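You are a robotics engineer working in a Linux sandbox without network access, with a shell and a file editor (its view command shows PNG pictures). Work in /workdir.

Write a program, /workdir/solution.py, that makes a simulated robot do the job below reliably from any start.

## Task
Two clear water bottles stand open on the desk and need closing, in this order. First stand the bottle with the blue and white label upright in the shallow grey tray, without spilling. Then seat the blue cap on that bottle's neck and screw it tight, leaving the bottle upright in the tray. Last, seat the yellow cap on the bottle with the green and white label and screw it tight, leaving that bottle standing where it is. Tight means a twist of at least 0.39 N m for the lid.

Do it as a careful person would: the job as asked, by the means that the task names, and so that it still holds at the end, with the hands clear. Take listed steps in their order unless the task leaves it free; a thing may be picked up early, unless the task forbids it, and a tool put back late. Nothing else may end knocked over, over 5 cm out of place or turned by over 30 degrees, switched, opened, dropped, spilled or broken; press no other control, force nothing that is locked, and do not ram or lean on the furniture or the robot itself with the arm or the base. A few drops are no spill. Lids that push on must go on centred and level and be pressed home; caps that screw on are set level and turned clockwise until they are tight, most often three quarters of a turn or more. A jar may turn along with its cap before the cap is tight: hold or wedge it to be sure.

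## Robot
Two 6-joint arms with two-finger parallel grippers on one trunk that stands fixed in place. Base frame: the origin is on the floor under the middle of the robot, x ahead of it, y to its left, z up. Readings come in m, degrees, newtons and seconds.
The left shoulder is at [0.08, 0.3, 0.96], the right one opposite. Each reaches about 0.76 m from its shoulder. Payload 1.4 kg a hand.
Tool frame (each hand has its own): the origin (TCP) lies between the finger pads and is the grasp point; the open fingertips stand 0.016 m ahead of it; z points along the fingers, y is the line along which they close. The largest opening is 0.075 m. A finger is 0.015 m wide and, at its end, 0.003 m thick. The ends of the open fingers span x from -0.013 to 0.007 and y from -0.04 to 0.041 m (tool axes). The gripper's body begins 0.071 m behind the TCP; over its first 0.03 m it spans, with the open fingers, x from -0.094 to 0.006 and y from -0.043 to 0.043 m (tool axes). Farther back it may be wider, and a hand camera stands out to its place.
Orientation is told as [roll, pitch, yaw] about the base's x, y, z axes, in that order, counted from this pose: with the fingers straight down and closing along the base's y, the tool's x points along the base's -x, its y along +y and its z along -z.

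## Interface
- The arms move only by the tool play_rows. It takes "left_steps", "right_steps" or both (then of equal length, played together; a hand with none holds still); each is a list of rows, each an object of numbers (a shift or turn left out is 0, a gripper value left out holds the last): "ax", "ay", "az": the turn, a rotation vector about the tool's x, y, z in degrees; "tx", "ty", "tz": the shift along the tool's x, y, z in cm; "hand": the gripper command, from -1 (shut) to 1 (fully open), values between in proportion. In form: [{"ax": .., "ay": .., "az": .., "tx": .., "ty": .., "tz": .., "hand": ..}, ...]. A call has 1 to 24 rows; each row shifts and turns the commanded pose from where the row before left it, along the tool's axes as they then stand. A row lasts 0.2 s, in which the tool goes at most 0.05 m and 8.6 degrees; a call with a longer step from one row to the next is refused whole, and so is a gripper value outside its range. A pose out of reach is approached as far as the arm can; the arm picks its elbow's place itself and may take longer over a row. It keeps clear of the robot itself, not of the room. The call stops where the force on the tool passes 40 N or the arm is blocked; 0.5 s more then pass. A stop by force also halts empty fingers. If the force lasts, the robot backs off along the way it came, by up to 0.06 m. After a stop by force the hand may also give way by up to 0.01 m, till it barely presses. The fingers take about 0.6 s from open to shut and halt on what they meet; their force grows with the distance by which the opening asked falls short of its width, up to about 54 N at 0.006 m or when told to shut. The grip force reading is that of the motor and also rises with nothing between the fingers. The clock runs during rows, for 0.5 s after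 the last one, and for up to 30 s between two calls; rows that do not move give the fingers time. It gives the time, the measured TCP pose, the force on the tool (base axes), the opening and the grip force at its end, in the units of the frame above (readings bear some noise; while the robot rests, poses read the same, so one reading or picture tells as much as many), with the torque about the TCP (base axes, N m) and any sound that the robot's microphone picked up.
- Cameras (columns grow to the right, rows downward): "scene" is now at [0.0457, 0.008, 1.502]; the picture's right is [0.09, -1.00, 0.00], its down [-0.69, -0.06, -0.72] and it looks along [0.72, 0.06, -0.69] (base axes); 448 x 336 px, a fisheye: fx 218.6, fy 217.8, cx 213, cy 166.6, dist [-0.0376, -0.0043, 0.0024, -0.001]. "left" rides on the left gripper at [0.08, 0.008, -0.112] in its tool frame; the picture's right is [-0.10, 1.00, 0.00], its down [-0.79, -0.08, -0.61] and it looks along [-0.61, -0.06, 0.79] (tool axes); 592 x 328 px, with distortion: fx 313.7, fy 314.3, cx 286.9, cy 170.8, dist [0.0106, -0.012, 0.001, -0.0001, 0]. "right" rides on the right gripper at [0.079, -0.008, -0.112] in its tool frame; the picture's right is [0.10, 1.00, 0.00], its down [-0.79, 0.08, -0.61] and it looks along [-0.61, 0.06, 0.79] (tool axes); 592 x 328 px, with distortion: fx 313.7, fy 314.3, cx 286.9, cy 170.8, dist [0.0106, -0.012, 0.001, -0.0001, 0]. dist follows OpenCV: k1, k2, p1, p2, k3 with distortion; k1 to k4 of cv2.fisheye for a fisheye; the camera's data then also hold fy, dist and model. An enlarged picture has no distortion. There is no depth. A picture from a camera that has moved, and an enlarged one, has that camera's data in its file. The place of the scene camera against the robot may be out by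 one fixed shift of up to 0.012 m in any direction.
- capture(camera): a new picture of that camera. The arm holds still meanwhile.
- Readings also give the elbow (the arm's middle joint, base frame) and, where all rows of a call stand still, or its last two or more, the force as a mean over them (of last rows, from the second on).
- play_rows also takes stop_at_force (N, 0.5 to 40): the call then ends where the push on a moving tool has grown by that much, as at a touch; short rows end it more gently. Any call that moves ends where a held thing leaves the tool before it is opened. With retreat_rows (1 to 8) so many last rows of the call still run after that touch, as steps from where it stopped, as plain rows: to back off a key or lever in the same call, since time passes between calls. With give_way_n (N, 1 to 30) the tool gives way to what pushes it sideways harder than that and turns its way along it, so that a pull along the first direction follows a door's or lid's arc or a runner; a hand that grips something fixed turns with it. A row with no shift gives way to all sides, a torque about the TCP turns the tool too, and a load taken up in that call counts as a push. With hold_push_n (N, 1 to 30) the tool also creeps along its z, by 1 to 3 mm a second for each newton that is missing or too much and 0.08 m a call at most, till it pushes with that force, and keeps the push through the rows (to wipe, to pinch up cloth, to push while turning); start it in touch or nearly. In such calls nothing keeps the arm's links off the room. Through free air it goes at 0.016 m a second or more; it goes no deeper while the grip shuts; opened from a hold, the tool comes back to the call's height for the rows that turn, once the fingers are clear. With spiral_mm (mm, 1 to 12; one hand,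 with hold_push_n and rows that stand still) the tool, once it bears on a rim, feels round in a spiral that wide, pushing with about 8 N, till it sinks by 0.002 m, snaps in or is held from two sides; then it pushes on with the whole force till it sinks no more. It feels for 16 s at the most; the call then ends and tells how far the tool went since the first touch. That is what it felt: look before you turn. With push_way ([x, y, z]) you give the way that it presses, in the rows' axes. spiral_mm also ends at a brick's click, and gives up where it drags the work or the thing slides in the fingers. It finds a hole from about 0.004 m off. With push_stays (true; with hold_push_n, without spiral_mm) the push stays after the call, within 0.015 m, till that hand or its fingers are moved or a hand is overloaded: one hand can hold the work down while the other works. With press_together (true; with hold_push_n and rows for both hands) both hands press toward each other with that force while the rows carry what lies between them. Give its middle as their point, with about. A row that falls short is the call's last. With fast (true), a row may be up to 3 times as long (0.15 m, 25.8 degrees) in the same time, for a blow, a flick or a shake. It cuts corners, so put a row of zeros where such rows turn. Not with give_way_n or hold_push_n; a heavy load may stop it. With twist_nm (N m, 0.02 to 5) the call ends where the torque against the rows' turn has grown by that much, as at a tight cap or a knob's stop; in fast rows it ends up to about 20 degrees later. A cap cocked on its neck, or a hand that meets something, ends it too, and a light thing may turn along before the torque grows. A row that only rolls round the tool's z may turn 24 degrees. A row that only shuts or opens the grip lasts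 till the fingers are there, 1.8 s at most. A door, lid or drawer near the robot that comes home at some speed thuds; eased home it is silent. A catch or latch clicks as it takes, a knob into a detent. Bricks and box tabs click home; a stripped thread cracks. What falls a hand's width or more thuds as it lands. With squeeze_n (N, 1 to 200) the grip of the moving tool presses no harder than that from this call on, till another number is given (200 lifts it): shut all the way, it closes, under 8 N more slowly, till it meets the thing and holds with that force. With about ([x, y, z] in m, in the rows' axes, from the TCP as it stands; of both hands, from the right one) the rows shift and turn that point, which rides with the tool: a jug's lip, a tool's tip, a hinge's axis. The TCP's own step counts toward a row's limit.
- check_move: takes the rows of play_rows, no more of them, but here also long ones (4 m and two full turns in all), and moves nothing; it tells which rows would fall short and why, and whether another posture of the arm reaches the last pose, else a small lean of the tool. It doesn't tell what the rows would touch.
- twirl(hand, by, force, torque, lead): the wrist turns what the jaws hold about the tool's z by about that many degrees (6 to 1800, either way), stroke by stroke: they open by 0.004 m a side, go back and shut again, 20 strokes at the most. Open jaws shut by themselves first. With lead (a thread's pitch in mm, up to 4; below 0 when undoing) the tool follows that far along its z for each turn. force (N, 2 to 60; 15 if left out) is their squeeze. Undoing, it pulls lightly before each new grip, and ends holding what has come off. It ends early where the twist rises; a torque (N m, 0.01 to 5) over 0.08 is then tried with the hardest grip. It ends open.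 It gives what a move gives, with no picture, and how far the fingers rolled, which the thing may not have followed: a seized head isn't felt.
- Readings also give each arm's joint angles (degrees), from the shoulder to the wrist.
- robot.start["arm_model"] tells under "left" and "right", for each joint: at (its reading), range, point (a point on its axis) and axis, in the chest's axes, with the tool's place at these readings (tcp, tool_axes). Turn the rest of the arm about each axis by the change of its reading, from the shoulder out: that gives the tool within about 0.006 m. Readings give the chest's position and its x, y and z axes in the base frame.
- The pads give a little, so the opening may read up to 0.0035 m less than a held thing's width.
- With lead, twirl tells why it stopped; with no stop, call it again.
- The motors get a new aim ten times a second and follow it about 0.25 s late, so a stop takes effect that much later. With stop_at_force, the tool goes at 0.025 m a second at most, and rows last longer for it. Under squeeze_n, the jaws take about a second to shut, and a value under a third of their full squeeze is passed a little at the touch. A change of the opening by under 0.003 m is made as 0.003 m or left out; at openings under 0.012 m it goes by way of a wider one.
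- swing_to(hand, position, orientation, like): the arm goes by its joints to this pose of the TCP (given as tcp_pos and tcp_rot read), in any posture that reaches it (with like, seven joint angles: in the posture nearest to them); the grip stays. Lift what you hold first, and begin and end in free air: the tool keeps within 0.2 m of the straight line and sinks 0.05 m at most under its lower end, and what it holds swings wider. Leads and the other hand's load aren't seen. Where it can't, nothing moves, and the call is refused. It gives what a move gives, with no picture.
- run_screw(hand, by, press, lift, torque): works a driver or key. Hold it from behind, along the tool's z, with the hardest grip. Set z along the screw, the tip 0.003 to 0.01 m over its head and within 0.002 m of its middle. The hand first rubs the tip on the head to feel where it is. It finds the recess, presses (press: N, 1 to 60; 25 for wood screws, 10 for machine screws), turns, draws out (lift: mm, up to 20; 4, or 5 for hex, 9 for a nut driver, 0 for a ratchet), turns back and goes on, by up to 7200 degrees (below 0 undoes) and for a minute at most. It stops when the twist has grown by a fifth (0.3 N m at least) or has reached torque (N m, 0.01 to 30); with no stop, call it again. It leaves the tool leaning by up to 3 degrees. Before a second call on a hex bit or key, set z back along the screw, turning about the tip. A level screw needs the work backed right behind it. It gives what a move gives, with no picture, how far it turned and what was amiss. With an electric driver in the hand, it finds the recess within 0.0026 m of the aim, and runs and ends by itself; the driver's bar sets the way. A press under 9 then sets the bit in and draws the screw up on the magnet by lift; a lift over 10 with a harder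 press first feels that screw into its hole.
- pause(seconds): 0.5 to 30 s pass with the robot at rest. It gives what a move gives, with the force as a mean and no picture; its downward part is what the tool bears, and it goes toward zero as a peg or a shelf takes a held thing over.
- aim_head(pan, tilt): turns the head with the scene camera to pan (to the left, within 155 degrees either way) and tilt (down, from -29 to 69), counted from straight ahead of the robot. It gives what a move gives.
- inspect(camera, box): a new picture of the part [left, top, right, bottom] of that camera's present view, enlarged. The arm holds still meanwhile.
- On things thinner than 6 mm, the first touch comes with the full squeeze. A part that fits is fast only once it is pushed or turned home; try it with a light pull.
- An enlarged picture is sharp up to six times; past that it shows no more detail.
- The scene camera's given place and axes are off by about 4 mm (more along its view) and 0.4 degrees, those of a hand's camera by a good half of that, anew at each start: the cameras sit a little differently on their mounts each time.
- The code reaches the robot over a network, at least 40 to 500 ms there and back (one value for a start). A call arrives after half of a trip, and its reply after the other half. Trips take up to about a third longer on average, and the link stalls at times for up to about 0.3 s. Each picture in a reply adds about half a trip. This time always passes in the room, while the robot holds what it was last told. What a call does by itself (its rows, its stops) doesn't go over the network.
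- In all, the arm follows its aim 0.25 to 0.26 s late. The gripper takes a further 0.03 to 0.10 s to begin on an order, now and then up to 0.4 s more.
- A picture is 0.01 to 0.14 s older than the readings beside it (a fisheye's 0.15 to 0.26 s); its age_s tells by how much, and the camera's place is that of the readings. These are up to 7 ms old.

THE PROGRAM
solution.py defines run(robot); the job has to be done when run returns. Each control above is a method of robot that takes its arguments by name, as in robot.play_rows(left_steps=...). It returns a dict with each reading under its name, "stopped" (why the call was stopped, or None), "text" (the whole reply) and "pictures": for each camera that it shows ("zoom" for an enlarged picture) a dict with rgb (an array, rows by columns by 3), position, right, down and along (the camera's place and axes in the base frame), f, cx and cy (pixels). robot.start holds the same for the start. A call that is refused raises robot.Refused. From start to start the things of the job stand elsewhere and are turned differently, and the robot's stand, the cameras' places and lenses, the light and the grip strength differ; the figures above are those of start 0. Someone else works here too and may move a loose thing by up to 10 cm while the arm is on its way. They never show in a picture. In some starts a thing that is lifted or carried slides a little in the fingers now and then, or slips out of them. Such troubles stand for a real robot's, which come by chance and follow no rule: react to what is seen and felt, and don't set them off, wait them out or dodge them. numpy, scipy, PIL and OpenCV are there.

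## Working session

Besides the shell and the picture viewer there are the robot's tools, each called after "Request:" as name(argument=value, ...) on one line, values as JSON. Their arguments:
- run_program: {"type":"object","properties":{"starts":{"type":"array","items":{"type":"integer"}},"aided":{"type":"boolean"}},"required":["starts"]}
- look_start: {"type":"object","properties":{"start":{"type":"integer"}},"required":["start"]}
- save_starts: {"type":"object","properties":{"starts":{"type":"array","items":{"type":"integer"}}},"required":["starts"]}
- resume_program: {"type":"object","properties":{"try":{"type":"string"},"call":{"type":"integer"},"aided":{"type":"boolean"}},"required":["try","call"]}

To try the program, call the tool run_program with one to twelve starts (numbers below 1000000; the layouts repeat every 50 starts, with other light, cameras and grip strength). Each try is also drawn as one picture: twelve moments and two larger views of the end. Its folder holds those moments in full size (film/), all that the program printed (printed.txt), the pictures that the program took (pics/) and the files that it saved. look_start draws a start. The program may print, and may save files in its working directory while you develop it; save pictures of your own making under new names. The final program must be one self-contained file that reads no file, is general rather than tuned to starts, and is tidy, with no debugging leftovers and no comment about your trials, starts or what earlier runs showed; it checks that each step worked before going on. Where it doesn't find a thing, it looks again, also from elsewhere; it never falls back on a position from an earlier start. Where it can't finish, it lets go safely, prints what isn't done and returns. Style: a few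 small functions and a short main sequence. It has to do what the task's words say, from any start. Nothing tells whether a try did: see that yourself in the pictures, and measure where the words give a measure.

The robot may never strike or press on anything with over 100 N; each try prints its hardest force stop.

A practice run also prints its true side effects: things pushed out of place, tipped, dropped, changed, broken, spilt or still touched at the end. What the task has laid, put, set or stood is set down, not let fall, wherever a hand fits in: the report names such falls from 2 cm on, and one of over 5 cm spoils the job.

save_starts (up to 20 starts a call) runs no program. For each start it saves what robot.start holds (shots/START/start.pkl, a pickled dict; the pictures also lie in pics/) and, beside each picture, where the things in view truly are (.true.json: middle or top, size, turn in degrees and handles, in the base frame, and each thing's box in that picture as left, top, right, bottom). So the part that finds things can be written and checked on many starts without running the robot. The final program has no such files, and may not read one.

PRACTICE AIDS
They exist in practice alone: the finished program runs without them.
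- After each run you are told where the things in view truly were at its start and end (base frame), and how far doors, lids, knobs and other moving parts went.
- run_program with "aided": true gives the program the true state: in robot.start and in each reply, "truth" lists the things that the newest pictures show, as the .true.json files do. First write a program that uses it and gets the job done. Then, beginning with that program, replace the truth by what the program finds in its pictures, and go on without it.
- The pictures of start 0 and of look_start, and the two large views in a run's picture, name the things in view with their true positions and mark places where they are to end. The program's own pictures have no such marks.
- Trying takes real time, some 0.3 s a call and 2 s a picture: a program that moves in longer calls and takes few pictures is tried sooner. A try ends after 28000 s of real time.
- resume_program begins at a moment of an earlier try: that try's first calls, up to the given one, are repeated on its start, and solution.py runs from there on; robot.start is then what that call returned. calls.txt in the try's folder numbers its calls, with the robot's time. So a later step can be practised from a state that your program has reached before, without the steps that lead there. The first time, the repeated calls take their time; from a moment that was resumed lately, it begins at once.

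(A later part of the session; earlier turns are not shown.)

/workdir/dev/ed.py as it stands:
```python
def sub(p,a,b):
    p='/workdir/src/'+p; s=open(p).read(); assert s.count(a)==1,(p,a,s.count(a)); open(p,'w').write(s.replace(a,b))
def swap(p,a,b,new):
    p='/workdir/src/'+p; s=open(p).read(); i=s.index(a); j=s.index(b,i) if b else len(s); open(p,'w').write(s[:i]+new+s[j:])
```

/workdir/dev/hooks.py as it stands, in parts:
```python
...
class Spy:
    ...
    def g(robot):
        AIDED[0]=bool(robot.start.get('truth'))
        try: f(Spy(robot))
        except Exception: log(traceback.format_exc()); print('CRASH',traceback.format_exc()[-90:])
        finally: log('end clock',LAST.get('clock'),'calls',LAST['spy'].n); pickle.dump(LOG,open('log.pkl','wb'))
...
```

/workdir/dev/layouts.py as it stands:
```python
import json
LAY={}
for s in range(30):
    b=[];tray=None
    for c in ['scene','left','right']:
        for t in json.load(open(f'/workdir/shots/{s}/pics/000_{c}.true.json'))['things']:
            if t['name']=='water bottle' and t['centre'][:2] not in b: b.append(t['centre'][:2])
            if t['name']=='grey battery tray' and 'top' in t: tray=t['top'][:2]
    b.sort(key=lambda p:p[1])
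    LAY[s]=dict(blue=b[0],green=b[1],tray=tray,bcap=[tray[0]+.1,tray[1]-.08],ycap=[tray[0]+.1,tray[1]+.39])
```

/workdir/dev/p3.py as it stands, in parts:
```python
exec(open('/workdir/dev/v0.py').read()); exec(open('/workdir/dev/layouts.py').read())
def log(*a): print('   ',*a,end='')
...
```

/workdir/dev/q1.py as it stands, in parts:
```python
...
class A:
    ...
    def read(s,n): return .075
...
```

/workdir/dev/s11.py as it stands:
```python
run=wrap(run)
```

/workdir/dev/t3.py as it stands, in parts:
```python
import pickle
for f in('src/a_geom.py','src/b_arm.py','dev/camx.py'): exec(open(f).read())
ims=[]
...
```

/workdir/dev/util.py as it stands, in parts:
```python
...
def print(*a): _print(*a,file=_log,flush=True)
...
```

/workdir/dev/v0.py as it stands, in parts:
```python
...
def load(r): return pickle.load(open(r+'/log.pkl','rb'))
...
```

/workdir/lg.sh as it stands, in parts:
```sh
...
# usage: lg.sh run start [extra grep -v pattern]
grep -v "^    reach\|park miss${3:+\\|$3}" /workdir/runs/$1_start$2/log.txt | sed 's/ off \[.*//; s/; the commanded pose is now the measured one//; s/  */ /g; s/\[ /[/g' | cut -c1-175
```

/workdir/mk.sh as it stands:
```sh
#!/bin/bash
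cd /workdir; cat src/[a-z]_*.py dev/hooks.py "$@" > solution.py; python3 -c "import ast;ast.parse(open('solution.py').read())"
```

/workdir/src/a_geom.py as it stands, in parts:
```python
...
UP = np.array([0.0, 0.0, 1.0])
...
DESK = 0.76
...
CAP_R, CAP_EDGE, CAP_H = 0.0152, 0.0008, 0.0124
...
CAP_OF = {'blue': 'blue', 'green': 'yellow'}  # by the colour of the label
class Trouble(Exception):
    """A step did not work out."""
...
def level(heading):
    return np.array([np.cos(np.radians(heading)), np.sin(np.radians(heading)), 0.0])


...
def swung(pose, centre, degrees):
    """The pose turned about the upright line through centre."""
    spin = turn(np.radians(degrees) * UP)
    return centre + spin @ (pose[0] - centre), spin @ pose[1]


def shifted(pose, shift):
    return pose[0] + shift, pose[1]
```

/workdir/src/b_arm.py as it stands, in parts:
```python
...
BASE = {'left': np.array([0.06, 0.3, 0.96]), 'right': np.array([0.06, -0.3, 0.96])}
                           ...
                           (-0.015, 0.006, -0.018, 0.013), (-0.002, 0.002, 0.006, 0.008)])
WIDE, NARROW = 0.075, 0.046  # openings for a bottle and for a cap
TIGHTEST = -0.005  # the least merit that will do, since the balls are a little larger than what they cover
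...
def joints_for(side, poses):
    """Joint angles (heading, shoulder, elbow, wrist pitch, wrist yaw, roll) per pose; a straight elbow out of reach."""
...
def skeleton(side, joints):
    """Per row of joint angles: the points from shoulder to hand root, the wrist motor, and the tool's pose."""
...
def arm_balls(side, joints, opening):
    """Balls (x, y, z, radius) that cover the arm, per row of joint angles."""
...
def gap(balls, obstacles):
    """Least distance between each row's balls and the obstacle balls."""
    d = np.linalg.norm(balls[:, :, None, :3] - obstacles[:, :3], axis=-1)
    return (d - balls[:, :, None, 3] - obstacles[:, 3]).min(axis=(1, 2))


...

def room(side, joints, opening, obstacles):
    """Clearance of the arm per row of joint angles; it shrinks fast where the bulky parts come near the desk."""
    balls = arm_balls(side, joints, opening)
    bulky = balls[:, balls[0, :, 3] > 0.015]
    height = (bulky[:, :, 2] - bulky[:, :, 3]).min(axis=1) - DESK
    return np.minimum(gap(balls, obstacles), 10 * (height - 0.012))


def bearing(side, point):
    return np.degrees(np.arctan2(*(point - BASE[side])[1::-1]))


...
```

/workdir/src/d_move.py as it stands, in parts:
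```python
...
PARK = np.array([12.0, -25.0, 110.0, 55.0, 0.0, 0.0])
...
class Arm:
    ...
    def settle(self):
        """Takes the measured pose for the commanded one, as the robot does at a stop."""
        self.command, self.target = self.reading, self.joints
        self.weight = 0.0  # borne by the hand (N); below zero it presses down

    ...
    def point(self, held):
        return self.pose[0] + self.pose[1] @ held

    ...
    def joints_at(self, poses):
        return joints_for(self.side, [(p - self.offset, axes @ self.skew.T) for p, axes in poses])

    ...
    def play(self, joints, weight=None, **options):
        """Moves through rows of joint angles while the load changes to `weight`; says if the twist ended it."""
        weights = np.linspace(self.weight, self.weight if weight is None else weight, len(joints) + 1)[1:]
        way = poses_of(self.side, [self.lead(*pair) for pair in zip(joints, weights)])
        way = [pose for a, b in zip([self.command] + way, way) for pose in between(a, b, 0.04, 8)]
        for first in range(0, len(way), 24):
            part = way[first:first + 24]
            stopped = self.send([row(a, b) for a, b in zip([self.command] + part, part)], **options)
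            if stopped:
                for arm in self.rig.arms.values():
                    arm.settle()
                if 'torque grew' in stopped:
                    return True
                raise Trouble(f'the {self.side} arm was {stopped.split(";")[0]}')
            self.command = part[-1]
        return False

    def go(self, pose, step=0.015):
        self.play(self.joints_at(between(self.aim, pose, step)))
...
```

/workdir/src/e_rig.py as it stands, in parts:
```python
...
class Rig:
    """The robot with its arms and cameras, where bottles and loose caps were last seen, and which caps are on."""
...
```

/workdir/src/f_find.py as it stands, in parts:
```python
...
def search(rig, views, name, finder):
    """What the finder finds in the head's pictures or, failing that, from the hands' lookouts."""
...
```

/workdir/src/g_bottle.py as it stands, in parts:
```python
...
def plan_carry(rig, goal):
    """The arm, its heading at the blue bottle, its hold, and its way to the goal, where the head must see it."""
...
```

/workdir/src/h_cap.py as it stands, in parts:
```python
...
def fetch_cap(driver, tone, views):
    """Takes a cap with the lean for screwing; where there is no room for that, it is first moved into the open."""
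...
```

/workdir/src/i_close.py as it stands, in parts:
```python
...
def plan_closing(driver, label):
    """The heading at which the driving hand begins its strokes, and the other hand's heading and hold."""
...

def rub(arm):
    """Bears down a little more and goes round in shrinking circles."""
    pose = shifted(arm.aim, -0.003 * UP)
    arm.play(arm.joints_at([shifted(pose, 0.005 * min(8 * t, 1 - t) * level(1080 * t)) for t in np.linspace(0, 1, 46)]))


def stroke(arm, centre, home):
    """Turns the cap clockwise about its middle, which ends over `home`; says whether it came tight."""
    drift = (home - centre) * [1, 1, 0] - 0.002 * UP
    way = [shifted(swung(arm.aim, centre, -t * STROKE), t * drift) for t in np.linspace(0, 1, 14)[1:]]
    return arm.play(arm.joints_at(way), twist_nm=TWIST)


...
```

```bash
cd /workdir; cat > dev/v23.py <<'E'
exec(open('/workdir/dev/v0.py').read())
import re
D=pickle.load(open('runs/034_start1/probe.pkl','rb'))
ok=[];bad=[]
for side,way,text in D:
    m=re.search(r'row (\d+): ([^;)]*)',text)
    k=int(m.group(1))-1 if m else 24
    if k>5: ok.append((side,joints_for(side,[way[k-1]])))
    if m and 'body' in m.group(2) and k>5: bad.append((side,joints_for(side,[way[k]]),joints_for(side,[way[k-1]])))
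def d(side,J,x0,z0):
    b=arm_balls(side,J,WIDE)[0,7:]; return (np.hypot(b[:,0]-x0,b[:,2]-z0)-b[:,3]).min()
res=[]
for x0 in np.arange(-.1,.11,.02):
  for z0 in np.arange(.8,1.02,.02):
    v=np.array([d(s,J,x0,z0) for s,J,_ in bad]); res.append((v.std(),x0,z0,v.mean(),v.max(),v.min()))
for r in sorted(res)[:6]: print(np.round(r,3))
for f in (lambda s,J: skeleton(s,J)[0][2][0][0], lambda s,J: skeleton(s,J)[0][3][0][0]):
    v=np.array([f(s,J) for s,J,_ in bad]); print(v.min(),v.mean(),v.max())
E
python3 dev/v23.py
```

```text
[0.004 0.1   0.84  0.054 0.062 0.04 ]
[0.005 0.06  0.82  0.089 0.098 0.079]
[0.005 0.08  0.82  0.069 0.079 0.061]
[0.005 0.1   0.82  0.05  0.06  0.041]
[0.005 0.04  0.8   0.11  0.119 0.1  ]
[0.005 0.02  0.8   0.128 0.138 0.118]
0.1085456221931704 0.1291508889933444 0.15292566506027
0.11675221601443925 0.14757133542476553 0.1866693289860904
```

```bash
cd /workdir; python3 - <<'E'
exec(open('/workdir/dev/ed.py').read())
sub('b_arm.py',"WIDE, NARROW = 0.075","BEAM_X, BEAM_Z, BEAM_R = 0.06, 0.82, 0.098  # a cylinder along y that covers the robot's own body\nWIDE, NARROW = 0.075")
swap('b_arm.py','def room(','def bearing(','''def room(side, joints, opening, obstacles):
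    """Clearance of the arm per row of joint angles; it shrinks fast near the desk and the robot's body."""
    balls = arm_balls(side, joints, opening)
    x, _, z, radius = balls.T
    desk = (z - radius)[radius[:, 0] > 0.015].min(axis=0) - DESK - 0.012
    body = (np.hypot(x - BEAM_X, z - BEAM_Z) - radius)[5:].min(axis=0) - BEAM_R
    return np.min([gap(balls, obstacles), 10 * desk, 3 * body], axis=0)


''')
sub('d_move.py','''                raise Trouble(f'the {self.side} arm was {stopped.split(";")[0]}')
''','''                raise Trouble(f'the {self.side} arm was {stopped.split(";")[0]}')
            if 'out of reach' in self.rig.reply['text']:
                self.settle()
                raise Trouble(f'the {self.side} arm fell short')
''')
swap('i_close.py','def rub(','def stroke(','''def rub(arm, centre):
    """Bears down harder and goes round in shrinking circles, twisting the cap to and fro about its middle."""
    pose = shifted(arm.aim, -0.008 * UP)
    way = [shifted(swung(pose, centre, 10 * np.sin(11 * np.pi * t)), 0.008 * min(8 * t, 1 - t) * level(1080 * t))
           for t in np.linspace(0, 1, 46)]
    arm.play(arm.joints_at(way))


''')
sub('i_close.py',"        rub(arm)\n","        rub(arm, arm.point(held))\n")
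E
cat > dev/q1.py <<'E'
exec(open('/workdir/dev/v0.py').read()); exec(open('/workdir/dev/layouts.py').read())
def log(*a): OUT.append(' '.join(str(x) for x in a))
def mm(v): return np.round(1000*np.asarray(v,float)).astype(int)
class A:
    def __init__(s,rig,side): s.rig,s.side=rig,side; s.joints=PARK*([1]*6 if side=='left' else [-1,1,1,1,-1,-1])
    def read(s,n): return .075
    def park(s): pass
def take_cap(arm,tone,centre,plan): log('TAKE',arm.side[0],round(plan[0],3),round(plan[1]-bearing(arm.side,centre)),plan[2])
def put_cap(arm,tone,spot,lean): arm.rig.caps[tone]=spot
for s,l in LAY.items():
    OUT=[]; g=Rig.__new__(Rig); g.arms={k:A(g,k) for k in BASE}; P=lambda k,z=0:np.r_[l[k],DESK+z]
    g.feet={'blue':P('blue'),'green':P('green')}; g.caps={'blue':P('bcap',CAP_H/2),'yellow':P('ycap',CAP_H/2)}
    try: arm,h,hold,way=plan_carry(g,P('tray')); OUT[-1]=OUT[-1][11:].split(' [')[0]
    except Trouble as t: log(t)
    g.feet['blue']=P('tray')
    for label,side in(('blue','right'),('green','left')):
        d=g.arms[side]
        try: st,h,hold=plan_closing(d,label); OUT[-1]=OUT[-1][11:]
        except Trouble as t: log(t)
        fetch_cap(d,CAP_OF[label],None)
    print(s,' | '.join(OUT))
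E
time python3 dev/q1.py
```

```text
0 0.0458 left 45.0 (75, 0.1) | 0.0427 0 0 (90, 0.13) | TAKE r 0.025 45 35 | 0.0425 0 5 (90, 0.13) | TAKE l -0.004 50 35
1 0.0467 right 45.0 (75, 0.1) | 0.0425 0 10 (90, 0.13) | TAKE r 0.03 90 35 | 0.0398 0 -15 (85, 0.12) | TAKE l 0.04 0 35
2 0.045 right 60.0 (75, 0.1) | 0.0427 0 5 (90, 0.13) | TAKE r 0.025 50 35 | 0.0316 0 5 (90, 0.13) | TAKE l 0.04 0 35
3 0.0467 right 45.0 (75, 0.1) | 0.0427 0 0 (90, 0.13) | TAKE r 0.025 45 35 | 0.0426 0 5 (90, 0.13) | TAKE l 0.034 60 35
4 0.0466 left 45.0 (75, 0.1) | 0.0428 0 0 (90, 0.13) | TAKE r 0.026 40 35 | 0.0346 -10 0 (90, 0.13) | TAKE l 0.012 -110 -30 | TAKE l 0.04 0 35
5 0.0216 right 60.0 (75, 0.1) | 0.0425 0 10 (90, 0.13) | TAKE r 0.03 90 35 | 0.0403 -10 -30 (90, 0.13) | TAKE l 0.04 0 35
6 0.0438 right 45.0 (75, 0.1) | 0.0436 0 -5 (90, 0.13) | TAKE r 0.027 90 35 | 0.0426 10 20 (90, 0.13) | TAKE l 0.018 -90 35
7 0.0467 right 45.00000000000001 (75, 0.1) | 0.0404 0 0 (85, 0.12) | TAKE r 0.032 85 35 | 0.0426 0 5 (90, 0.13) | TAKE l 0.015 -95 -30 | TAKE l 0.04 0 35
8 0.0467 right 44.99999999999999 (75, 0.1) | 0.0404 0 0 (85, 0.12) | TAKE r 0.032 85 35 | 0.0427 0 0 (90, 0.13) | TAKE l 0.019 55 0 | TAKE l 0.04 0 35
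9 0.0466 right 45.0 (75, 0.1) | 0.0439 0 -5 (90, 0.13) | TAKE r 0.031 90 35 | 0.0413 0 -20 (90, 0.13) | TAKE l 0.04 0 35
10 0.0467 right 45.0 (75, 0.1) | 0.0411 10 20 (90, 0.13) | TAKE r 0.032 85 35 | 0.0401 0 -15 (85, 0.12) | TAKE l 0.04 0 35
11 0.0461 right 49.99999999999999 (75, 0.1) | 0.0424 0 15 (90, 0.13) | TAKE r 0.032 85 35 | 0.0401 0 -15 (85, 0.12) | TAKE l 0.04 0 35
12 0.0467 right 45.0 (75, 0.1) | 0.0431 0 0 (90, 0.13) | TAKE r 0.03 90 35 | 0.0436 0 5 (90, 0.13) | TAKE l 0.026 -60 35
13 0.0463 left 45.0 (75, 0.1) | 0.0436 0 -5 (90, 0.13) | TAKE r 0.027 90 35 | 0.0438 0 5 (90, 0.13) | TAKE l 0.021 -85 35
14 0.0467 right 44.99999999999999 (75, 0.1) | 0.0427 0 5 (90, 0.13) | TAKE r 0.032 85 35 | 0.0438 0 10 (90, 0.13) | TAKE l 0.04 0 35
15 0.0467 right 45.0 (75, 0.1) | 0.0428 0 0 (90, 0.13) | TAKE r 0.026 40 35 | 0.0428 0 5 (90, 0.13) | TAKE l 0.037 -30 35
16 0.0466 right 44.99999999999999 (75, 0.1) | 0.0439 0 -5 (90, 0.13) | TAKE r 0.031 90 35 | 0.0427 0 0 (90, 0.13) | TAKE l 0.013 55 -10 | TAKE l 0.04 0 35
17 0.0467 right 44.99999999999999 (75, 0.1) | 0.0431 0 0 (90, 0.13) | TAKE r 0.03 90 35 | 0.043 0 10 (90, 0.13) | TAKE l 0.013 -85 35
18 0.0467 right 45.00000000000001 (75, 0.1) | 0.0436 0 -5 (90, 0.13) | TAKE r 0.03 90 35 | 0.0437 0 5 (90, 0.13) | TAKE l 0.038 -25 35
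19 0.0467 right 45.0 (75, 0.1) | 0.0431 0 0 (90, 0.13) | TAKE r 0.03 90 35 | 0.043 0 10 (90, 0.13) | TAKE l 0.016 -85 35
20 0.0417 right 55.0 (75, 0.1) | 0.0427 0 5 (90, 0.13) | TAKE r 0.025 50 35 | 0.0339 0 0 (85, 0.12) | TAKE l 0.04 0 35
21 0.0467 right 44.99999999999999 (75, 0.1) | 0.0427 0 0 (90, 0.13) | TAKE r 0.025 45 35 | 0.043 0 0 (90, 0.13) | TAKE l 0.037 -30 35
22 0.0467 right 44.99999999999999 (75, 0.1) | 0.0429 0 -5 (90, 0.13) | TAKE r 0.025 45 35 | 0.0434 0 5 (90, 0.13) | TAKE l 0.038 -15 35
23 0.0466 right 45.0 (75, 0.1) | 0.0414 0 -25 (90, 0.13) | TAKE r 0.032 85 35 | 0.043 0 0 (90, 0.13) | TAKE l 0.037 -10 35
24 0.0467 right 45.0 (75, 0.1) | 0.0431 0 0 (90, 0.13) | TAKE r 0.03 90 35 | 0.0436 0 5 (90, 0.13) | TAKE l 0.03 -65 35
25 0.0467 right 45.0 (75, 0.1) | 0.0431 0 0 (90, 0.13) | TAKE r 0.03 90 35 | 0.0427 0 0 (90, 0.13) | TAKE l 0.04 0 35
26 0.0467 right 45.0 (75, 0.1) | 0.0404 0 0 (85, 0.12) | TAKE r 0.032 85 35 | 0.0432 0 5 (90, 0.13) | TAKE l 0.034 -55 35
27 0.0467 right 45.00000000000001 (75, 0.1) | 0.0436 0 -5 (90, 0.13) | TAKE r 0.03 90 35 | 0.0428 0 0 (90, 0.13) | TAKE l 0.04 0 35
28 0.0409 right 55.0 (80, 0.11) | 0.0398 20 30 (90, 0.13) | TAKE r 0.026 40 35 | 0.0411 -10 -20 (90, 0.13) | TAKE l 0.04 0 35
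29 0.0466 right 45.0 (75, 0.1) | 0.0445 0 -10 (90, 0.13) | TAKE r 0.031 90 35 | 0.0434 0 5 (90, 0.13) | TAKE l 0.034 -55 35
real	0m34.784s
user	0m34.603s
sys	0m0.368s
```

```bash
cd /workdir; ./mk.sh dev/s11.py
```

```text
(no output)
```

Request:
run_program(starts=[1,6,13,50,9,54], aided=true)

```text
start 1: the program ran to its end; ended at 496 s after 311 calls; force stops 0; side effects: none; picture: runs/035_start1/film.png
truly, at the start (base frame, m): water bottle middle [0.494, -0.066, 0.866], turned 19.0 degrees; grey battery tray top [0.43, -0.16, 0.763], turned 0.0 degrees; water bottle middle [0.398, 0.071, 0.866], turned 153.0 degrees; lid middle [0.53, -0.24, 0.766], turned -90.0 degrees; grey battery tray middle [0.43, -0.16, 0.766], turned 0.0 degrees; lid middle [0.53, 0.23, 0.766], turned -90.0 degrees; soldering iron middle [0.711, -0.205, 0.799], turned -90.0 degrees; green practice board middle [0.645, -0.085, 0.774], turned -90.0 degrees; steel board holder middle [0.645, -0.085, 0.767], turned -90.0 degrees; soldering iron rest middle [0.71, -0.19, 0.783], turned -90.0 degrees; transistor bag middle [0.657, 0.5, 0.765]; test button middle [0.676, 0.088, 0.78], slid to -0.0 (shut 0.0, open 0.002); yellow battery tester middle [0.695, 0.105, 0.774], turned -94.0 degrees; experiment board middle [0.75, 0.31, 0.78], turned -87.0 degrees; top desk drawer middle [0.535, -0.569, 0.618], slid to 0.0 (shut 0.0, open 0.36); kitchen scale tare button middle [0.674, -0.575, 0.779], slid to -0.0 (shut 0.0, open 0.002)
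truly, at the end (base frame, m): water bottle middle [0.442, -0.166, 0.87], turned 6.0 degrees; grey battery tray top [0.432, -0.161, 0.763], turned -1.0 degrees; water bottle middle [0.398, 0.073, 0.866], turned 152.0 degrees; lid middle [0.442, -0.166, 0.974], turned -51.0 degrees; lid middle [0.398, 0.073, 0.97], turned 6.0 degrees; grey battery tray middle [0.432, -0.161, 0.766], turned -1.0 degrees
truly, parts that move: test button slides from 0 (shut) to 2 (open) mm: -0 at the start, -0 to -0 on the way, -0 at the end; top desk drawer slides from 0 (shut) to 360 (open) mm: 0 at the start, 0 to 0 on the way, 0 at the end; kitchen scale tare button slides from 0 (shut) to 2 (open) mm: -0 at the start, -0 to -0 on the way, -0 at the end; second bay contact spring slides from 0 (shut) to 2 (open) mm: -0 at the start, -0 to -0 on the way, -0 at the end; first bay contact spring slides from 0 (shut) to 2 (open) mm: -0 at the start, -0 to -0 on the way, -0 at the end; yellow bell button slides from 0 (shut) to 2 (open) mm: -0 at the start, -0 to -0 on the way, -0 at the end; yellow propeller turns from 0 (shut) to 360 (open) degrees: -0 at the start, -0 to -0 on the way, -0 at the end; tester contact spring slides from 0 (shut) to 2 (open) mm: -0 at the start, -0 to -0 on the way, -0 at the end
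all done

start 6: the program ran to its end; ended at 594 s after 346 calls; force stops 0; side effects: none; picture: runs/035_start6/film.png
truly, at the start (base frame, m): water bottle middle [0.442, -0.001, 0.866], turned 105.0 degrees; grey battery tray top [0.38, -0.21, 0.763], turned 0.0 degrees; water bottle middle [0.393, 0.115, 0.866], turned -27.0 degrees; lid middle [0.48, -0.29, 0.766], turned -90.0 degrees; grey battery tray middle [0.38, -0.21, 0.766], turned 0.0 degrees; lid middle [0.48, 0.18, 0.766], turned -90.0 degrees; motor switch middle [0.643, 0.319, 0.782], slid to 0.0 (shut 0.0, open 0.012); board power switch middle [0.641, 0.357, 0.782], slid to 0.0 (shut 0.0, open 0.012); soldering iron middle [0.661, -0.255, 0.799], turned -90.0 degrees; servo dial middle [0.652, 0.27, 0.79], turned to 0.0 degrees (shut 0.0, open 180.0); green practice board middle [0.595, -0.135, 0.774], turned -90.0 degrees; steel board holder middle [0.595, -0.135, 0.767], turned -90.0 degrees; yellow bell button middle [0.652, 0.223, 0.779], slid to -0.0 (shut 0.0, open 0.002); transistor bag middle [0.607, 0.45, 0.765]; soldering iron rest middle [0.66, -0.24, 0.783], turned -90.0 degrees; experiment board middle [0.7, 0.26, 0.78], turned -87.0 degrees
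truly, at the end (base frame, m): water bottle middle [0.375, -0.221, 0.87], turned 73.0 degrees; water bottle middle [0.39, 0.125, 0.866], turned -21.0 degrees; lid middle [0.375, -0.221, 0.974], turned -71.0 degrees; lid middle [0.39, 0.125, 0.97], turned 103.0 degrees; grey battery tray middle [0.38, -0.22, 0.766], turned -1.0 degrees; soldering iron middle [0.661, -0.255, 0.799], turned -90.0 degrees; transistor bag middle [0.607, 0.45, 0.765]; board power switch middle [0.641, 0.357, 0.782], slid to 0.0 (shut 0.0, open 0.012); motor switch middle [0.643, 0.319, 0.782], slid to 0.0 (shut 0.0, open 0.012)
truly, parts that move: motor switch slides from 0 (shut) to 12 (open) mm: 0 at the start, 0 to 0 on the way, 0 at the end; board power switch slides from 0 (shut) to 12 (open) mm: 0 at the start, 0 to 0 on the way, 0 at the end; servo dial turns from 0 (shut) to 180 (open) degrees: 0 at the start, 0 to 0 on the way, 0 at the end; yellow bell button slides from 0 (shut) to 2 (open) mm: -0 at the start, -0 to -0 on the way, -0 at the end; test button slides from 0 (shut) to 2 (open) mm: -0 at the start, -0 to -0 on the way, -0 at the end; top desk drawer slides from 0 (shut) to 360 (open) mm: 0 at the start, 0 to 0 on the way, 0 at the end; yellow propeller turns from 0 (shut) to 360 (open) degrees: -0 at the start, -0 to -0 on the way, -0 at the end; tester contact spring slides from 0 (shut) to 2 (open) mm: -0 at the start, -0 to -0 on the way, -0 at the end
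all done

start 13: the program ran to its end; ended at 614 s after 346 calls; force stops 0; side effects: none; picture: runs/035_start13/film.png
truly, at the start (base frame, m): water bottle middle [0.512, -0.049, 0.866], turned 171.0 degrees; grey battery tray top [0.38, -0.21, 0.763], turned 0.0 degrees; water bottle middle [0.355, 0.204, 0.866], turned -16.0 degrees; lid middle [0.48, -0.29, 0.766], turned -90.0 degrees; grey battery tray middle [0.38, -0.21, 0.766], turned 0.0 degrees; lid middle [0.48, 0.18, 0.766], turned -90.0 degrees; board power switch middle [0.641, 0.357, 0.782], slid to 0.0 (shut 0.0, open 0.012); servo dial middle [0.652, 0.27, 0.79], turned to 0.0 degrees (shut 0.0, open 180.0); soldering iron middle [0.661, -0.255, 0.799], turned -90.0 degrees; green practice board middle [0.595, -0.135, 0.774], turned -90.0 degrees; transistor bag middle [0.607, 0.45, 0.765]; yellow bell button middle [0.652, 0.223, 0.779], slid to -0.0 (shut 0.0, open 0.002); steel board holder middle [0.595, -0.135, 0.767], turned -90.0 degrees; soldering iron rest middle [0.66, -0.24, 0.783], turned -90.0 degrees; experiment board middle [0.7, 0.26, 0.78], turned -87.0 degrees; blue nine volt battery middle [0.747, 0.361, 0.801], turned -87.0 degrees
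truly, at the end (base frame, m): water bottle middle [0.382, -0.217, 0.87], turned 164.0 degrees; water bottle middle [0.35, 0.21, 0.866], turned -12.0 degrees; lid middle [0.35, 0.21, 0.97], turned 101.0 degrees; lid middle [0.382, -0.217, 0.974], turned -76.0 degrees; grey battery tray middle [0.382, -0.211, 0.766], turned -1.0 degrees; transistor bag middle [0.607, 0.45, 0.765]; board power switch middle [0.641, 0.357, 0.782], slid to 0.0 (shut 0.0, open 0.012); servo dial middle [0.652, 0.27, 0.79], turned to 0.0 degrees (shut 0.0, open 180.0); soldering iron middle [0.661, -0.255, 0.799], turned -90.0 degrees
truly, parts that move: board power switch slides from 0 (shut) to 12 (open) mm: 0 at the start, 0 to 0 on the way, 0 at the end; servo dial turns from 0 (shut) to 180 (open) degrees: 0 at the start, 0 to 0 on the way, 0 at the end; yellow bell button slides from 0 (shut) to 2 (open) mm: -0 at the start, -0 to -0 on the way, -0 at the end; kitchen scale tare button slides from 0 (shut) to 2 (open) mm: -0 at the start, -0 to -0 on the way, -0 at the end; top desk drawer slides from 0 (shut) to 360 (open) mm: 0 at the start, 0 to 0 on the way, 0 at the end; motor switch slides from 0 (shut) to 12 (open) mm: 0 at the start, 0 to 0 on the way, 0 at the end; first bay contact spring slides from 0 (shut) to 2 (open) mm: -0 at the start, -0 to -0 on the way, -0 at the end; test button slides from 0 (shut) to 2 (open) mm: -0 at the start, -0 to -0 on the way, -0 at the end
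trouble: the blue bottle slid in the fingers
all done

start 50: the program ran to its end; ended at 488 s after 324 calls; force stops 0; side effects: none; picture: runs/035_start50/film.png
truly, at the start (base frame, m): water bottle middle [0.607, 0.088, 0.866], turned -7.0 degrees; grey battery tray top [0.53, -0.16, 0.763], turned 0.0 degrees; water bottle middle [0.53, 0.276, 0.866], turned -46.0 degrees; grey battery tray middle [0.53, -0.16, 0.766], turned 0.0 degrees; lid middle [0.63, -0.24, 0.766], turned -90.0 degrees; green practice board middle [0.745, -0.085, 0.774], turned -90.0 degrees; steel board holder middle [0.745, -0.085, 0.767], turned -90.0 degrees; soldering iron middle [0.811, -0.205, 0.799], turned -90.0 degrees; soldering iron rest middle [0.81, -0.19, 0.783], turned -90.0 degrees; top desk drawer middle [0.635, -0.569, 0.618], slid to 0.0 (shut 0.0, open 0.36)
truly, at the end (base frame, m): water bottle middle [0.537, -0.175, 0.87], turned -32.0 degrees; grey battery tray top [0.535, -0.173, 0.763], turned -2.0 degrees; water bottle middle [0.521, 0.277, 0.866], turned -50.0 degrees; lid middle [0.521, 0.277, 0.97], turned -36.0 degrees; lid middle [0.537, -0.175, 0.974], turned -23.0 degrees; grey battery tray middle [0.535, -0.173, 0.766], turned -2.0 degrees
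truly, parts that move: top desk drawer slides from 0 (shut) to 360 (open) mm: 0 at the start, 0 to 0 on the way, 0 at the end; test button slides from 0 (shut) to 2 (open) mm: -0 at the start, -0 to -0 on the way, -0 at the end; tester contact spring slides from 0 (shut) to 2 (open) mm: -0 at the start, -0 to -0 on the way, -0 at the end; yellow bell button slides from 0 (shut) to 2 (open) mm: -0 at the start, -0 to -0 on the way, -0 at the end; yellow propeller turns from 0 (shut) to 360 (open) degrees: -0 at the start, -0 to -0 on the way, -0 at the end; servo dial turns from 0 (shut) to 180 (open) degrees: 0 at the start, 0 to 0 on the way, 0 at the end; motor switch slides from 0 (shut) to 12 (open) mm: 0 at the start, 0 to 0 on the way, 0 at the end; servo arm turns from 0 (shut) to 180 (open) degrees: 0 at the start, 0 to 0 on the way, 0 at the end
all done

start 9: the program ran to its end; ended at 587 s after 368 calls; force stops 0; side effects: none; picture: runs/035_start9/film.png
truly, at the start (base frame, m): water bottle middle [0.552, 0.018, 0.866], turned -92.0 degrees; grey battery tray top [0.38, -0.16, 0.763], turned 0.0 degrees; water bottle middle [0.414, 0.086, 0.866], turned 80.0 degrees; lid middle [0.48, -0.24, 0.766], turned -90.0 degrees; lid middle [0.48, 0.23, 0.766], turned -90.0 degrees; grey battery tray middle [0.38, -0.16, 0.766], turned 0.0 degrees; servo dial middle [0.652, 0.32, 0.79], turned to 0.0 degrees (shut 0.0, open 180.0); motor switch middle [0.643, 0.369, 0.782], slid to 0.0 (shut 0.0, open 0.012); yellow bell button middle [0.652, 0.273, 0.779], slid to -0.0 (shut 0.0, open 0.002); soldering iron middle [0.661, -0.205, 0.799], turned -90.0 degrees; soldering iron rest middle [0.66, -0.19, 0.783], turned -90.0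 degrees; green practice board middle [0.595, -0.085, 0.774], turned -90.0 degrees; transistor bag middle [0.607, 0.5, 0.765]; steel board holder middle [0.595, -0.085, 0.767], turned -90.0 degrees; experiment board middle [0.7, 0.31, 0.78], turned -87.0 degrees; yellow battery tester middle [0.645, 0.105, 0.774], turned -94.0 degrees
truly, at the end (base frame, m): water bottle middle [0.378, -0.168, 0.87], turned -95.0 degrees; water bottle middle [0.421, 0.087, 0.866], turned 89.0 degrees; lid middle [0.378, -0.168, 0.974], turned -53.0 degrees; lid middle [0.421, 0.087, 0.97], turned 9.0 degrees; grey battery tray middle [0.382, -0.163, 0.766], turned 1.0 degrees; motor switch middle [0.643, 0.369, 0.782], slid to 0.0 (shut 0.0, open 0.012); servo dial middle [0.652, 0.32, 0.79], turned to 0.0 degrees (shut 0.0, open 180.0); transistor bag middle [0.607, 0.5, 0.765]
truly, parts that move: servo dial turns from 0 (shut) to 180 (open) degrees: 0 at the start, 0 to 0 on the way, 0 at the end; motor switch slides from 0 (shut) to 12 (open) mm: 0 at the start, 0 to 0 on the way, 0 at the end; yellow bell button slides from 0 (shut) to 2 (open) mm: -0 at the start, -0 to -0 on the way, -0 at the end; kitchen scale tare button slides from 0 (shut) to 2 (open) mm: -0 at the start, -0 to -0 on the way, -0 at the end; top desk drawer slides from 0 (shut) to 360 (open) mm: 0 at the start, 0 to 0 on the way, 0 at the end; board power switch slides from 0 (shut) to 12 (open) mm: 0 at the start, 0 to 0 on the way, 0 at the end; yellow propeller turns from 0 (shut) to 360 (open) degrees: -0 at the start, -0 to -0 on the way, -0 at the end; test button slides from 0 (shut) to 2 (open) mm: -0 at the start, -0 to -0 on the way, -0 at the end
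trouble: the blue bottle slid in the fingers
trouble: the blue bottle slid in the fingers
all done

start 54: the program ran to its end; ended at 469 s after 333 calls; force stops 0; side effects: none; picture: runs/035_start54/film.png
truly, at the start (base frame, m): water bottle middle [0.633, 0.148, 0.866], turned 75.0 degrees; grey battery tray top [0.48, -0.11, 0.763], turned 0.0 degrees; water bottle middle [0.505, 0.327, 0.866], turned -41.0 degrees; grey battery tray middle [0.48, -0.11, 0.766], turned 0.0 degrees; lid middle [0.58, -0.19, 0.766], turned -90.0 degrees; lid middle [0.58, 0.28, 0.766], turned -90.0 degrees; soldering iron middle [0.761, -0.155, 0.799], turned -90.0 degrees; top desk drawer middle [0.585, -0.519, 0.618], slid to 0.0 (shut 0.0, open 0.36); empty white reel middle [0.635, -0.595, 0.772], turned -70.0 degrees; soldering iron rest middle [0.76, -0.14, 0.783], turned -90.0 degrees; green practice board middle [0.695, -0.035, 0.774], turned -90.0 degrees; steel board holder middle [0.695, -0.035, 0.767], turned -90.0 degrees
truly, at the end (base frame, m): water bottle middle [0.484, -0.12, 0.87], turned -50.0 degrees; grey battery tray top [0.48, -0.114, 0.763], turned -2.0 degrees; water bottle middle [0.499, 0.329, 0.866], turned -40.0 degrees; lid middle [0.499, 0.329, 0.97], turned -123.0 degrees; lid middle [0.484, -0.12, 0.974], turned -19.0 degrees; grey battery tray middle [0.48, -0.114, 0.766], turned -2.0 degrees
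truly, parts that move: top desk drawer slides from 0 (shut) to 360 (open) mm: 0 at the start, 0 to 0 on the way, 0 at the end; test button slides from 0 (shut) to 2 (open) mm: -0 at the start, -0 to -0 on the way, -0 at the end; first bay contact spring slides from 0 (shut) to 2 (open) mm: -0 at the start, -0 to -0 on the way, -0 at the end; second bay contact spring slides from 0 (shut) to 2 (open) mm: -0 at the start, -0 to -0 on the way, -0 at the end; servo dial turns from 0 (shut) to 180 (open) degrees: 0 at the start, 0 to 0 on the way, 0 at the end; yellow bell button slides from 0 (shut) to 2 (open) mm: -0 at the start, -0 to -0 on the way, -0 at the end; yellow propeller turns from 0 (shut) to 360 (open) degrees: -0 at the start, -0 to -0 on the way, -0 at the end; spray head slides from 0 (shut) to 5 (open) mm: -0 at the start, -0 to -0 on the way, -0 at the end
all done
```

```bash
cd /workdir; cp -r src src_old5; for s in 1 6 13 50 9 54; do echo "== $s"; grep "landed\|gap \[\|pulled\|stroke\|TROUBLE\|PEEK sweep\|PEEK end\|PEEK seated" runs/035_start$s/log.txt | sed 's/  */ /g; s/\[ /[/g' | awk '/landed/{printf "L%s ",$2} /gap/{printf "g%s%s ",$4,$5} /sweep/{i=index($0,"rise"); printf "T%s | ", substr($0,i+5,28)} /pulled/{printf "pull %s ",$2} /stroke/{printf "s%s%s ",$2,substr($3,1,1)} /seated/{printf "\n   "} /TROUBLE/{print} /end/{print ""}' | sed 's/\(T g[^ ]*\) /\1\n/'; done
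```

```text
== 1
L981.0 g[-0.512.8] T[-1.6 -1.2 11. ] tilt 1 rel  | pull 6.3 g[-0.211.8] 
   s50F s50F s50F s49F s21T s2T g[0.10.8]
L979.5 g[-1.125.1] T[9.7 -3.4 18. ] tilt 1 rel 1 | L982.9 g[-0.14.7] T[0. 0. 13.] tilt 1 rel 117.0 | pull 5.9 g[-0.212. 
   s49F s49F s49F s49F s13T s3T g[-0.110.7]

== 6
L980.7 g[-8.25.2] T[7.6 -6.5 19. ] tilt 3 rel 1 | L981.0 g[-0.513.4] T[-1.5 1.3 11. ] tilt 1 rel 1 | pull 2.4 g[-0.112.7] 
   s50F s50F s50F s50F s29T s2T g[-0.410.8]
L975.4 g[-0.113.7] T[1. 0.1 12. ] tilt 6 rel 39. | pull 15.9 g[-0.823.9] L981.9 g[0.30.5] T[20.1 -2. 19. ] tilt 7 rel 4 | L981.5 g[-0.513.2] T[0.9 1. 12. ] tilt 2 rel 34. | pull 7.3 g[-0.410.5] 
   s49F s49F s49F s49F s18T s3T g[-0.59.7]

== 13
TROUBLE the blue bottle slid in the fingers
L980.2 g[1.412.9] T[-0.6 -0.8 11. ] tilt 0 rel  | pull 3.5 g[-0.311.8] 
   s50F s50F s49F s50F s26T s2T g[-0.710.8]
L980.1 g[-5.629.3] T[18.2 -7.4 18. ] tilt 1 rel  | L981.9 g[0.511.8] T[-0.3 -2. 11. ] tilt 1 rel 1 | pull 3.3 g[-0.412.2] 
   s49F s49F s49F s49F s17T s3T g[0.110.7]

== 50
L982.7 g[-0.513.8] T[-1.4 -0.1 11. ] tilt 1 rel  | pull 1.2 g[-0.313.1] 
   s50F s50F s50F s50F s18T s2T g[-0.411.2]
L982.5 g[-3.925.8] T[10.2 -4.1 18. ] tilt 1 rel  | L983.4 g[0.711.7] T[0. 0. 11.] tilt 0 rel 277.0 | pull 1.3 g[-1.212.1] 
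   s49F s49F s50F s49F s18T s3T g[1.19.9]

== 9
TROUBLE the blue bottle slid in the fingers
TROUBLE the blue bottle slid in the fingers
L979.1 g[-3.618.8] T[-3.1 -4.1 18. ] tilt 4 rel  | L979.3 g[-0.114.1] T[-1.5 -1.3 11. ] tilt 1 rel  | pull 6.3 g[0.913.6] 
   s49F s50F s49F s49F s30T s2T g[-0.910.8]
L974.2 g[0.113.3] T[1. 0.1 11. ] tilt 1 rel 181 | pull 4.3 g[0.412.6] 
   s49F s49F s49F s49F s13T s2T g[-0.110.8]

== 54
L980.9 g[1.13.3] T[-1.4 0.1 11. ] tilt 1 rel 2 | pull 1.1 g[0.212.8] 
   s49F s49F s50F s49F s26T s3T g[-0.510.9]
L982.3 g[-4.927.7] T[11. -8. 19.] tilt 2 rel 186 | L983.1 g[0.212.3] T[-1.9 -2.5 12. ] tilt 2 rel  | pull 2.8 g[-0.312.8] 
   s49F s50F s50F s49F s15T s3T g[0.410.4]
```

```bash
cd /workdir; for s in 1 6 13 50 9 54; do echo "== $s"; grep "see ring\|see cap" runs/035_start$s/log.txt | sed 's/  */ /g; s/\[ /[/g' | grep -A1 "see ring" | grep -v "^--" | cut -c1-150; done | head -60
```

```text
== 1
 see ring [98] [0.6 1.5 9.6] [-3.5 -1.1] [0.67 0.7 0.71] tool [-5. -51.3 63.8] off [-0.5 -3. 1.1] [-1.5 -1.6 1. ]
 see ring [100] [0.9 -3.2 0. ] [-3.8 -4. ] [0.63 0.7 0.79] tool [23.1 -3.2 40.9] off [-0.3 -4.3 -7.5] [-1.9 -0.9 1.3]
 see cap [101] [0.5 0.1 0.8] [0.6 1.8] [0.71 0.69 0.24] tool [-0.4 -0.6 12.1] off [-0.6 -0.5 -7.5] [-2.1 0.1 1.4]
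 see ring [215] [2.6 4.2 0.6] [4.5 -1.5] [0.62 0.56 0.62] tool [-2.6 -47.5 67.5] off [2.3 -5.4 1.1] [-0.9 -0.2 0.6]
 see ring [218] [-1.9 -4.4 -0.5] [4. -1.1] [0.75 0.74 0.78] tool [23.5 -3.8 40.6] off [-1.3 -9.2 -0.5] [-0.8 -1.3 0.5]
 see cap [219] [0.1 0.7 -0.1] [0.3 0.1] [0.83 0.47 0.45] tool [1.1 0.3 10.4] off [-0. -4.7 -0.1] [-0.7 -2.1 0.5]
== 6
 see ring [118] [-5.7 4.8 7.6] [-0.8 -1.2] [0.74 0.73 0.79] tool [-3.4 -40.5 59.3] off [9.1 6.7 -0.9] [-1.7 1.1 1.2]
 see ring [121] [2.3 -3.7 0.7] [-1.9 -2.8] [0.69 0.76 0.81] tool [22.9 -1.6 39.7] off [15. 2.1 -8.4] [-1.6 1.4 1.1]
 see cap [122] [1.3 -1.3 -0. ] [-1.1 2.5] [0.77 0.59 0.46] tool [1.6 0.7 11.8] off [13. 6.2 -9. ] [-1.5 2. 1. ]
 see ring [243] [-9.8 12.6 -18.8] [7.8 -7.8] [0.65 0.57 0.61] tool [20.7 -38.5 77.1] off [4.9 2.4 -1.8] [-3.4 2.6 2.4]
 see ring [245] [4.9 -2.6 3.4] [4. -4.] [0.74 0.66 0.69] tool [14.8 -1.9 41.7] off [12.2 -7.7 14.7] [-1.9 0.6 1.4]
 see cap [246] [-0.1 -0.4 -0.2] [0.5 0.7] [0.83 0.6 0.38] tool [1.2 0.2 10.8] off [6.7 -4.5 11.1] [-1.3 -0.2 1. ]
== 13
 see ring [136] [-3.6 -4.1 -0.3] [1.3 2.4] [0.78 0.75 0.81] tool [7. -48.7 64.9] off [8.2 -4.4 -1.1] [0.1 2. -0.1]
 see ring [141] [0.6 -3. 0.9] [1.8 1.4] [0.76 0.79 0.79] tool [23.2 -0.3 41.8] off [11.6 -0.9 -0.9] [-0.1 1.4 0.1]
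 see cap [142] [1. -1.1 -0.2] [-1.6 0.6] [0.79 0.62 0.32] tool [0.3 0.9 12.2] off [10.7 1.9 -1.8] [-0.1 1. 0.1]
 see ring [249] [6.9 -3.3 2.8] [5.4 -1.1] [0.68 0.59 0.6 ] tool [-5.2 -55.4 68.5] off [13.3 -6. -2.4] [-1.5 0.6 1.1]
 see ring [255] [-3. -4.9 -2.3] [1.2 -0.2] [0.78 0.76 0.81] tool [23.6 -6. 39.3] off [5.1 -2.4 -6.6] [-1.2 -0.7 0.8]
 see cap [256] [-0.1 2.9 0.1] [1.8 -0.8] [0.76 0.57 0.41] tool [-0.3 0.8 10.8] off [8. 2.5 -4.4] [-1.1 -0.9 0.8]
== 50
 see ring [109] [-10.5 2.9 1.5] [-0.5 -1.7] [0.67 0.66 0.74] tool [6.7 -43.1 64.5] off [-11.8 4.1 -7. ] [-1.2 3.2 0.8]
 see ring [111] [2. -2.9 1.2] [-1.4 -2.9] [0.66 0.69 0.76] tool [22.1 -3.5 39.9] off [-1.2 1.6 -8.4] [-1. 3.5 0.6]
 see cap [112] [-1.7 1.8 0.1] [0.5 1.2] [0.8 0.56 0.29] tool [1.4 1.4 11.3] off [-3. 4.9 -9.6] [-0.8 4.1 0.5]
 see ring [240] [0.9 10.2 0.6] [3.6 -4. ] [0.6 0.56 0.53] tool [-3.6 -39.8 74.1] off [-11.3 7.8 -10.2] [-3.5 1.9 2.4]
 see ring [243] [-0.6 -3. -1.1] [-0.2 -4. ] [0.7 0.71 0.74] tool [23.4 -0.1 42. ] off [-13.1 -1.4 -12. ] [-2.5 1.4 1.7]
 see cap [244] [0.9 -2. 0.5] [-0.2 1. ] [0.77 0.55 0.56] tool [0.5 0.2 11.1] off [-12.5 2.2 -10.9] [-1.9 1.7 1.3]
== 9
 see ring [169] [1.5 -20.2 0.8] [-0.8 5.9] [0.74 0.73 0.79] tool [12.3 -64.9 60.1] off [-0.8 -0.9 4.4] [5.4 0.5 -3.8]
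 see ring [172] [1.2 5.1 -1.4] [-1. 1.5] [0.68 0.72 0.82] tool [19.9 1.5 46.5] off [-2.1 17.8 4.5] [4.4 -0.4 -3.2]
 see cap [173] [-1.2 1. 0.1] [0.2 1. ] [0.76 0.67 0.39] tool [1.8 1. 13.1] off [-3.1 12.5 5.8] [4.1 -0.5 -3. ]
 see ring [293] [2.8 1.5 -2.9] [6.6 -3.5] [0.63 0.55 0.58] tool [3.4 -48.7 70.9] off [-2.9 -0.4 2.8] [-2.5 -1.1 1.7]
 see ring [296] [1.1 -1.2 -0.3] [4. -2.9] [0.72 0.7 0.77] tool [23. -0.1 41. ] off [-7.4 -0.9 3.9] [-1.9 -2.8 1.4]
 see cap [297] [-0.3 -1.2 -0.3] [0.1 0.9] [0.77 0.5 0.58] tool [3.1 -0.4 10. ] off [-9.1 0.6 4.2] [-1.6 -3.6 1.2]
== 54
 see ring [100] [-2.7 -8.5 1.5] [0.3 0.6] [0.73 0.74 0.76] tool [4.8 -53.4 64.1] off [4.8 0.9 3.9] [0.7 -0.8 -0.5]
 see ring [103] [0.5 -1.3 0.9] [-0.4 -1.1] [0.72 0.77 0.78] tool [21.8 -0.1 41.2] off [7.4 9.3 2.4] [0.7 -0.9 -0.5]
 see cap [104] [0.6 -0.4 0.2] [-0.1 0.9] [0.81 0.74 0.29] tool [0.9 -0.2 11.7] off [6.9 10.7 1.5] [0.8 -0.7 -0.5]
 see ring [247] [11.1 -16. -1.5] [2.1 -1.6] [0.64 0.56 0.62] tool [-1.1 -70.9 71.4] off [14.1 -15.9 -5.6] [-1.6 2.2 1.2]
 see ring [249] [1.7 -5.4 -4.1] [2.8 0.4] [0.75 0.74 0.8 ] tool [25.4 -5.6 45.2] off [2.4 0.5 -5.1] [-1.2 1.8 0.9]
 see ring [251] [0.2 0.1 -0.7] [2.6 0.6] [0.75 0.73 0.74] tool [22.2 -0.3 41.8] off [0.3 5.9 -1.1] [-1.1 1.3 0.8]
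 see cap [252] [-0.1 0.3 0. ] [0.2 -0.2] [0.84 0.52 0.56] tool [2.4 -0.1 11.2] off [-0.3 5.7 -0.4] [-1.1 0.9 0.8]
```

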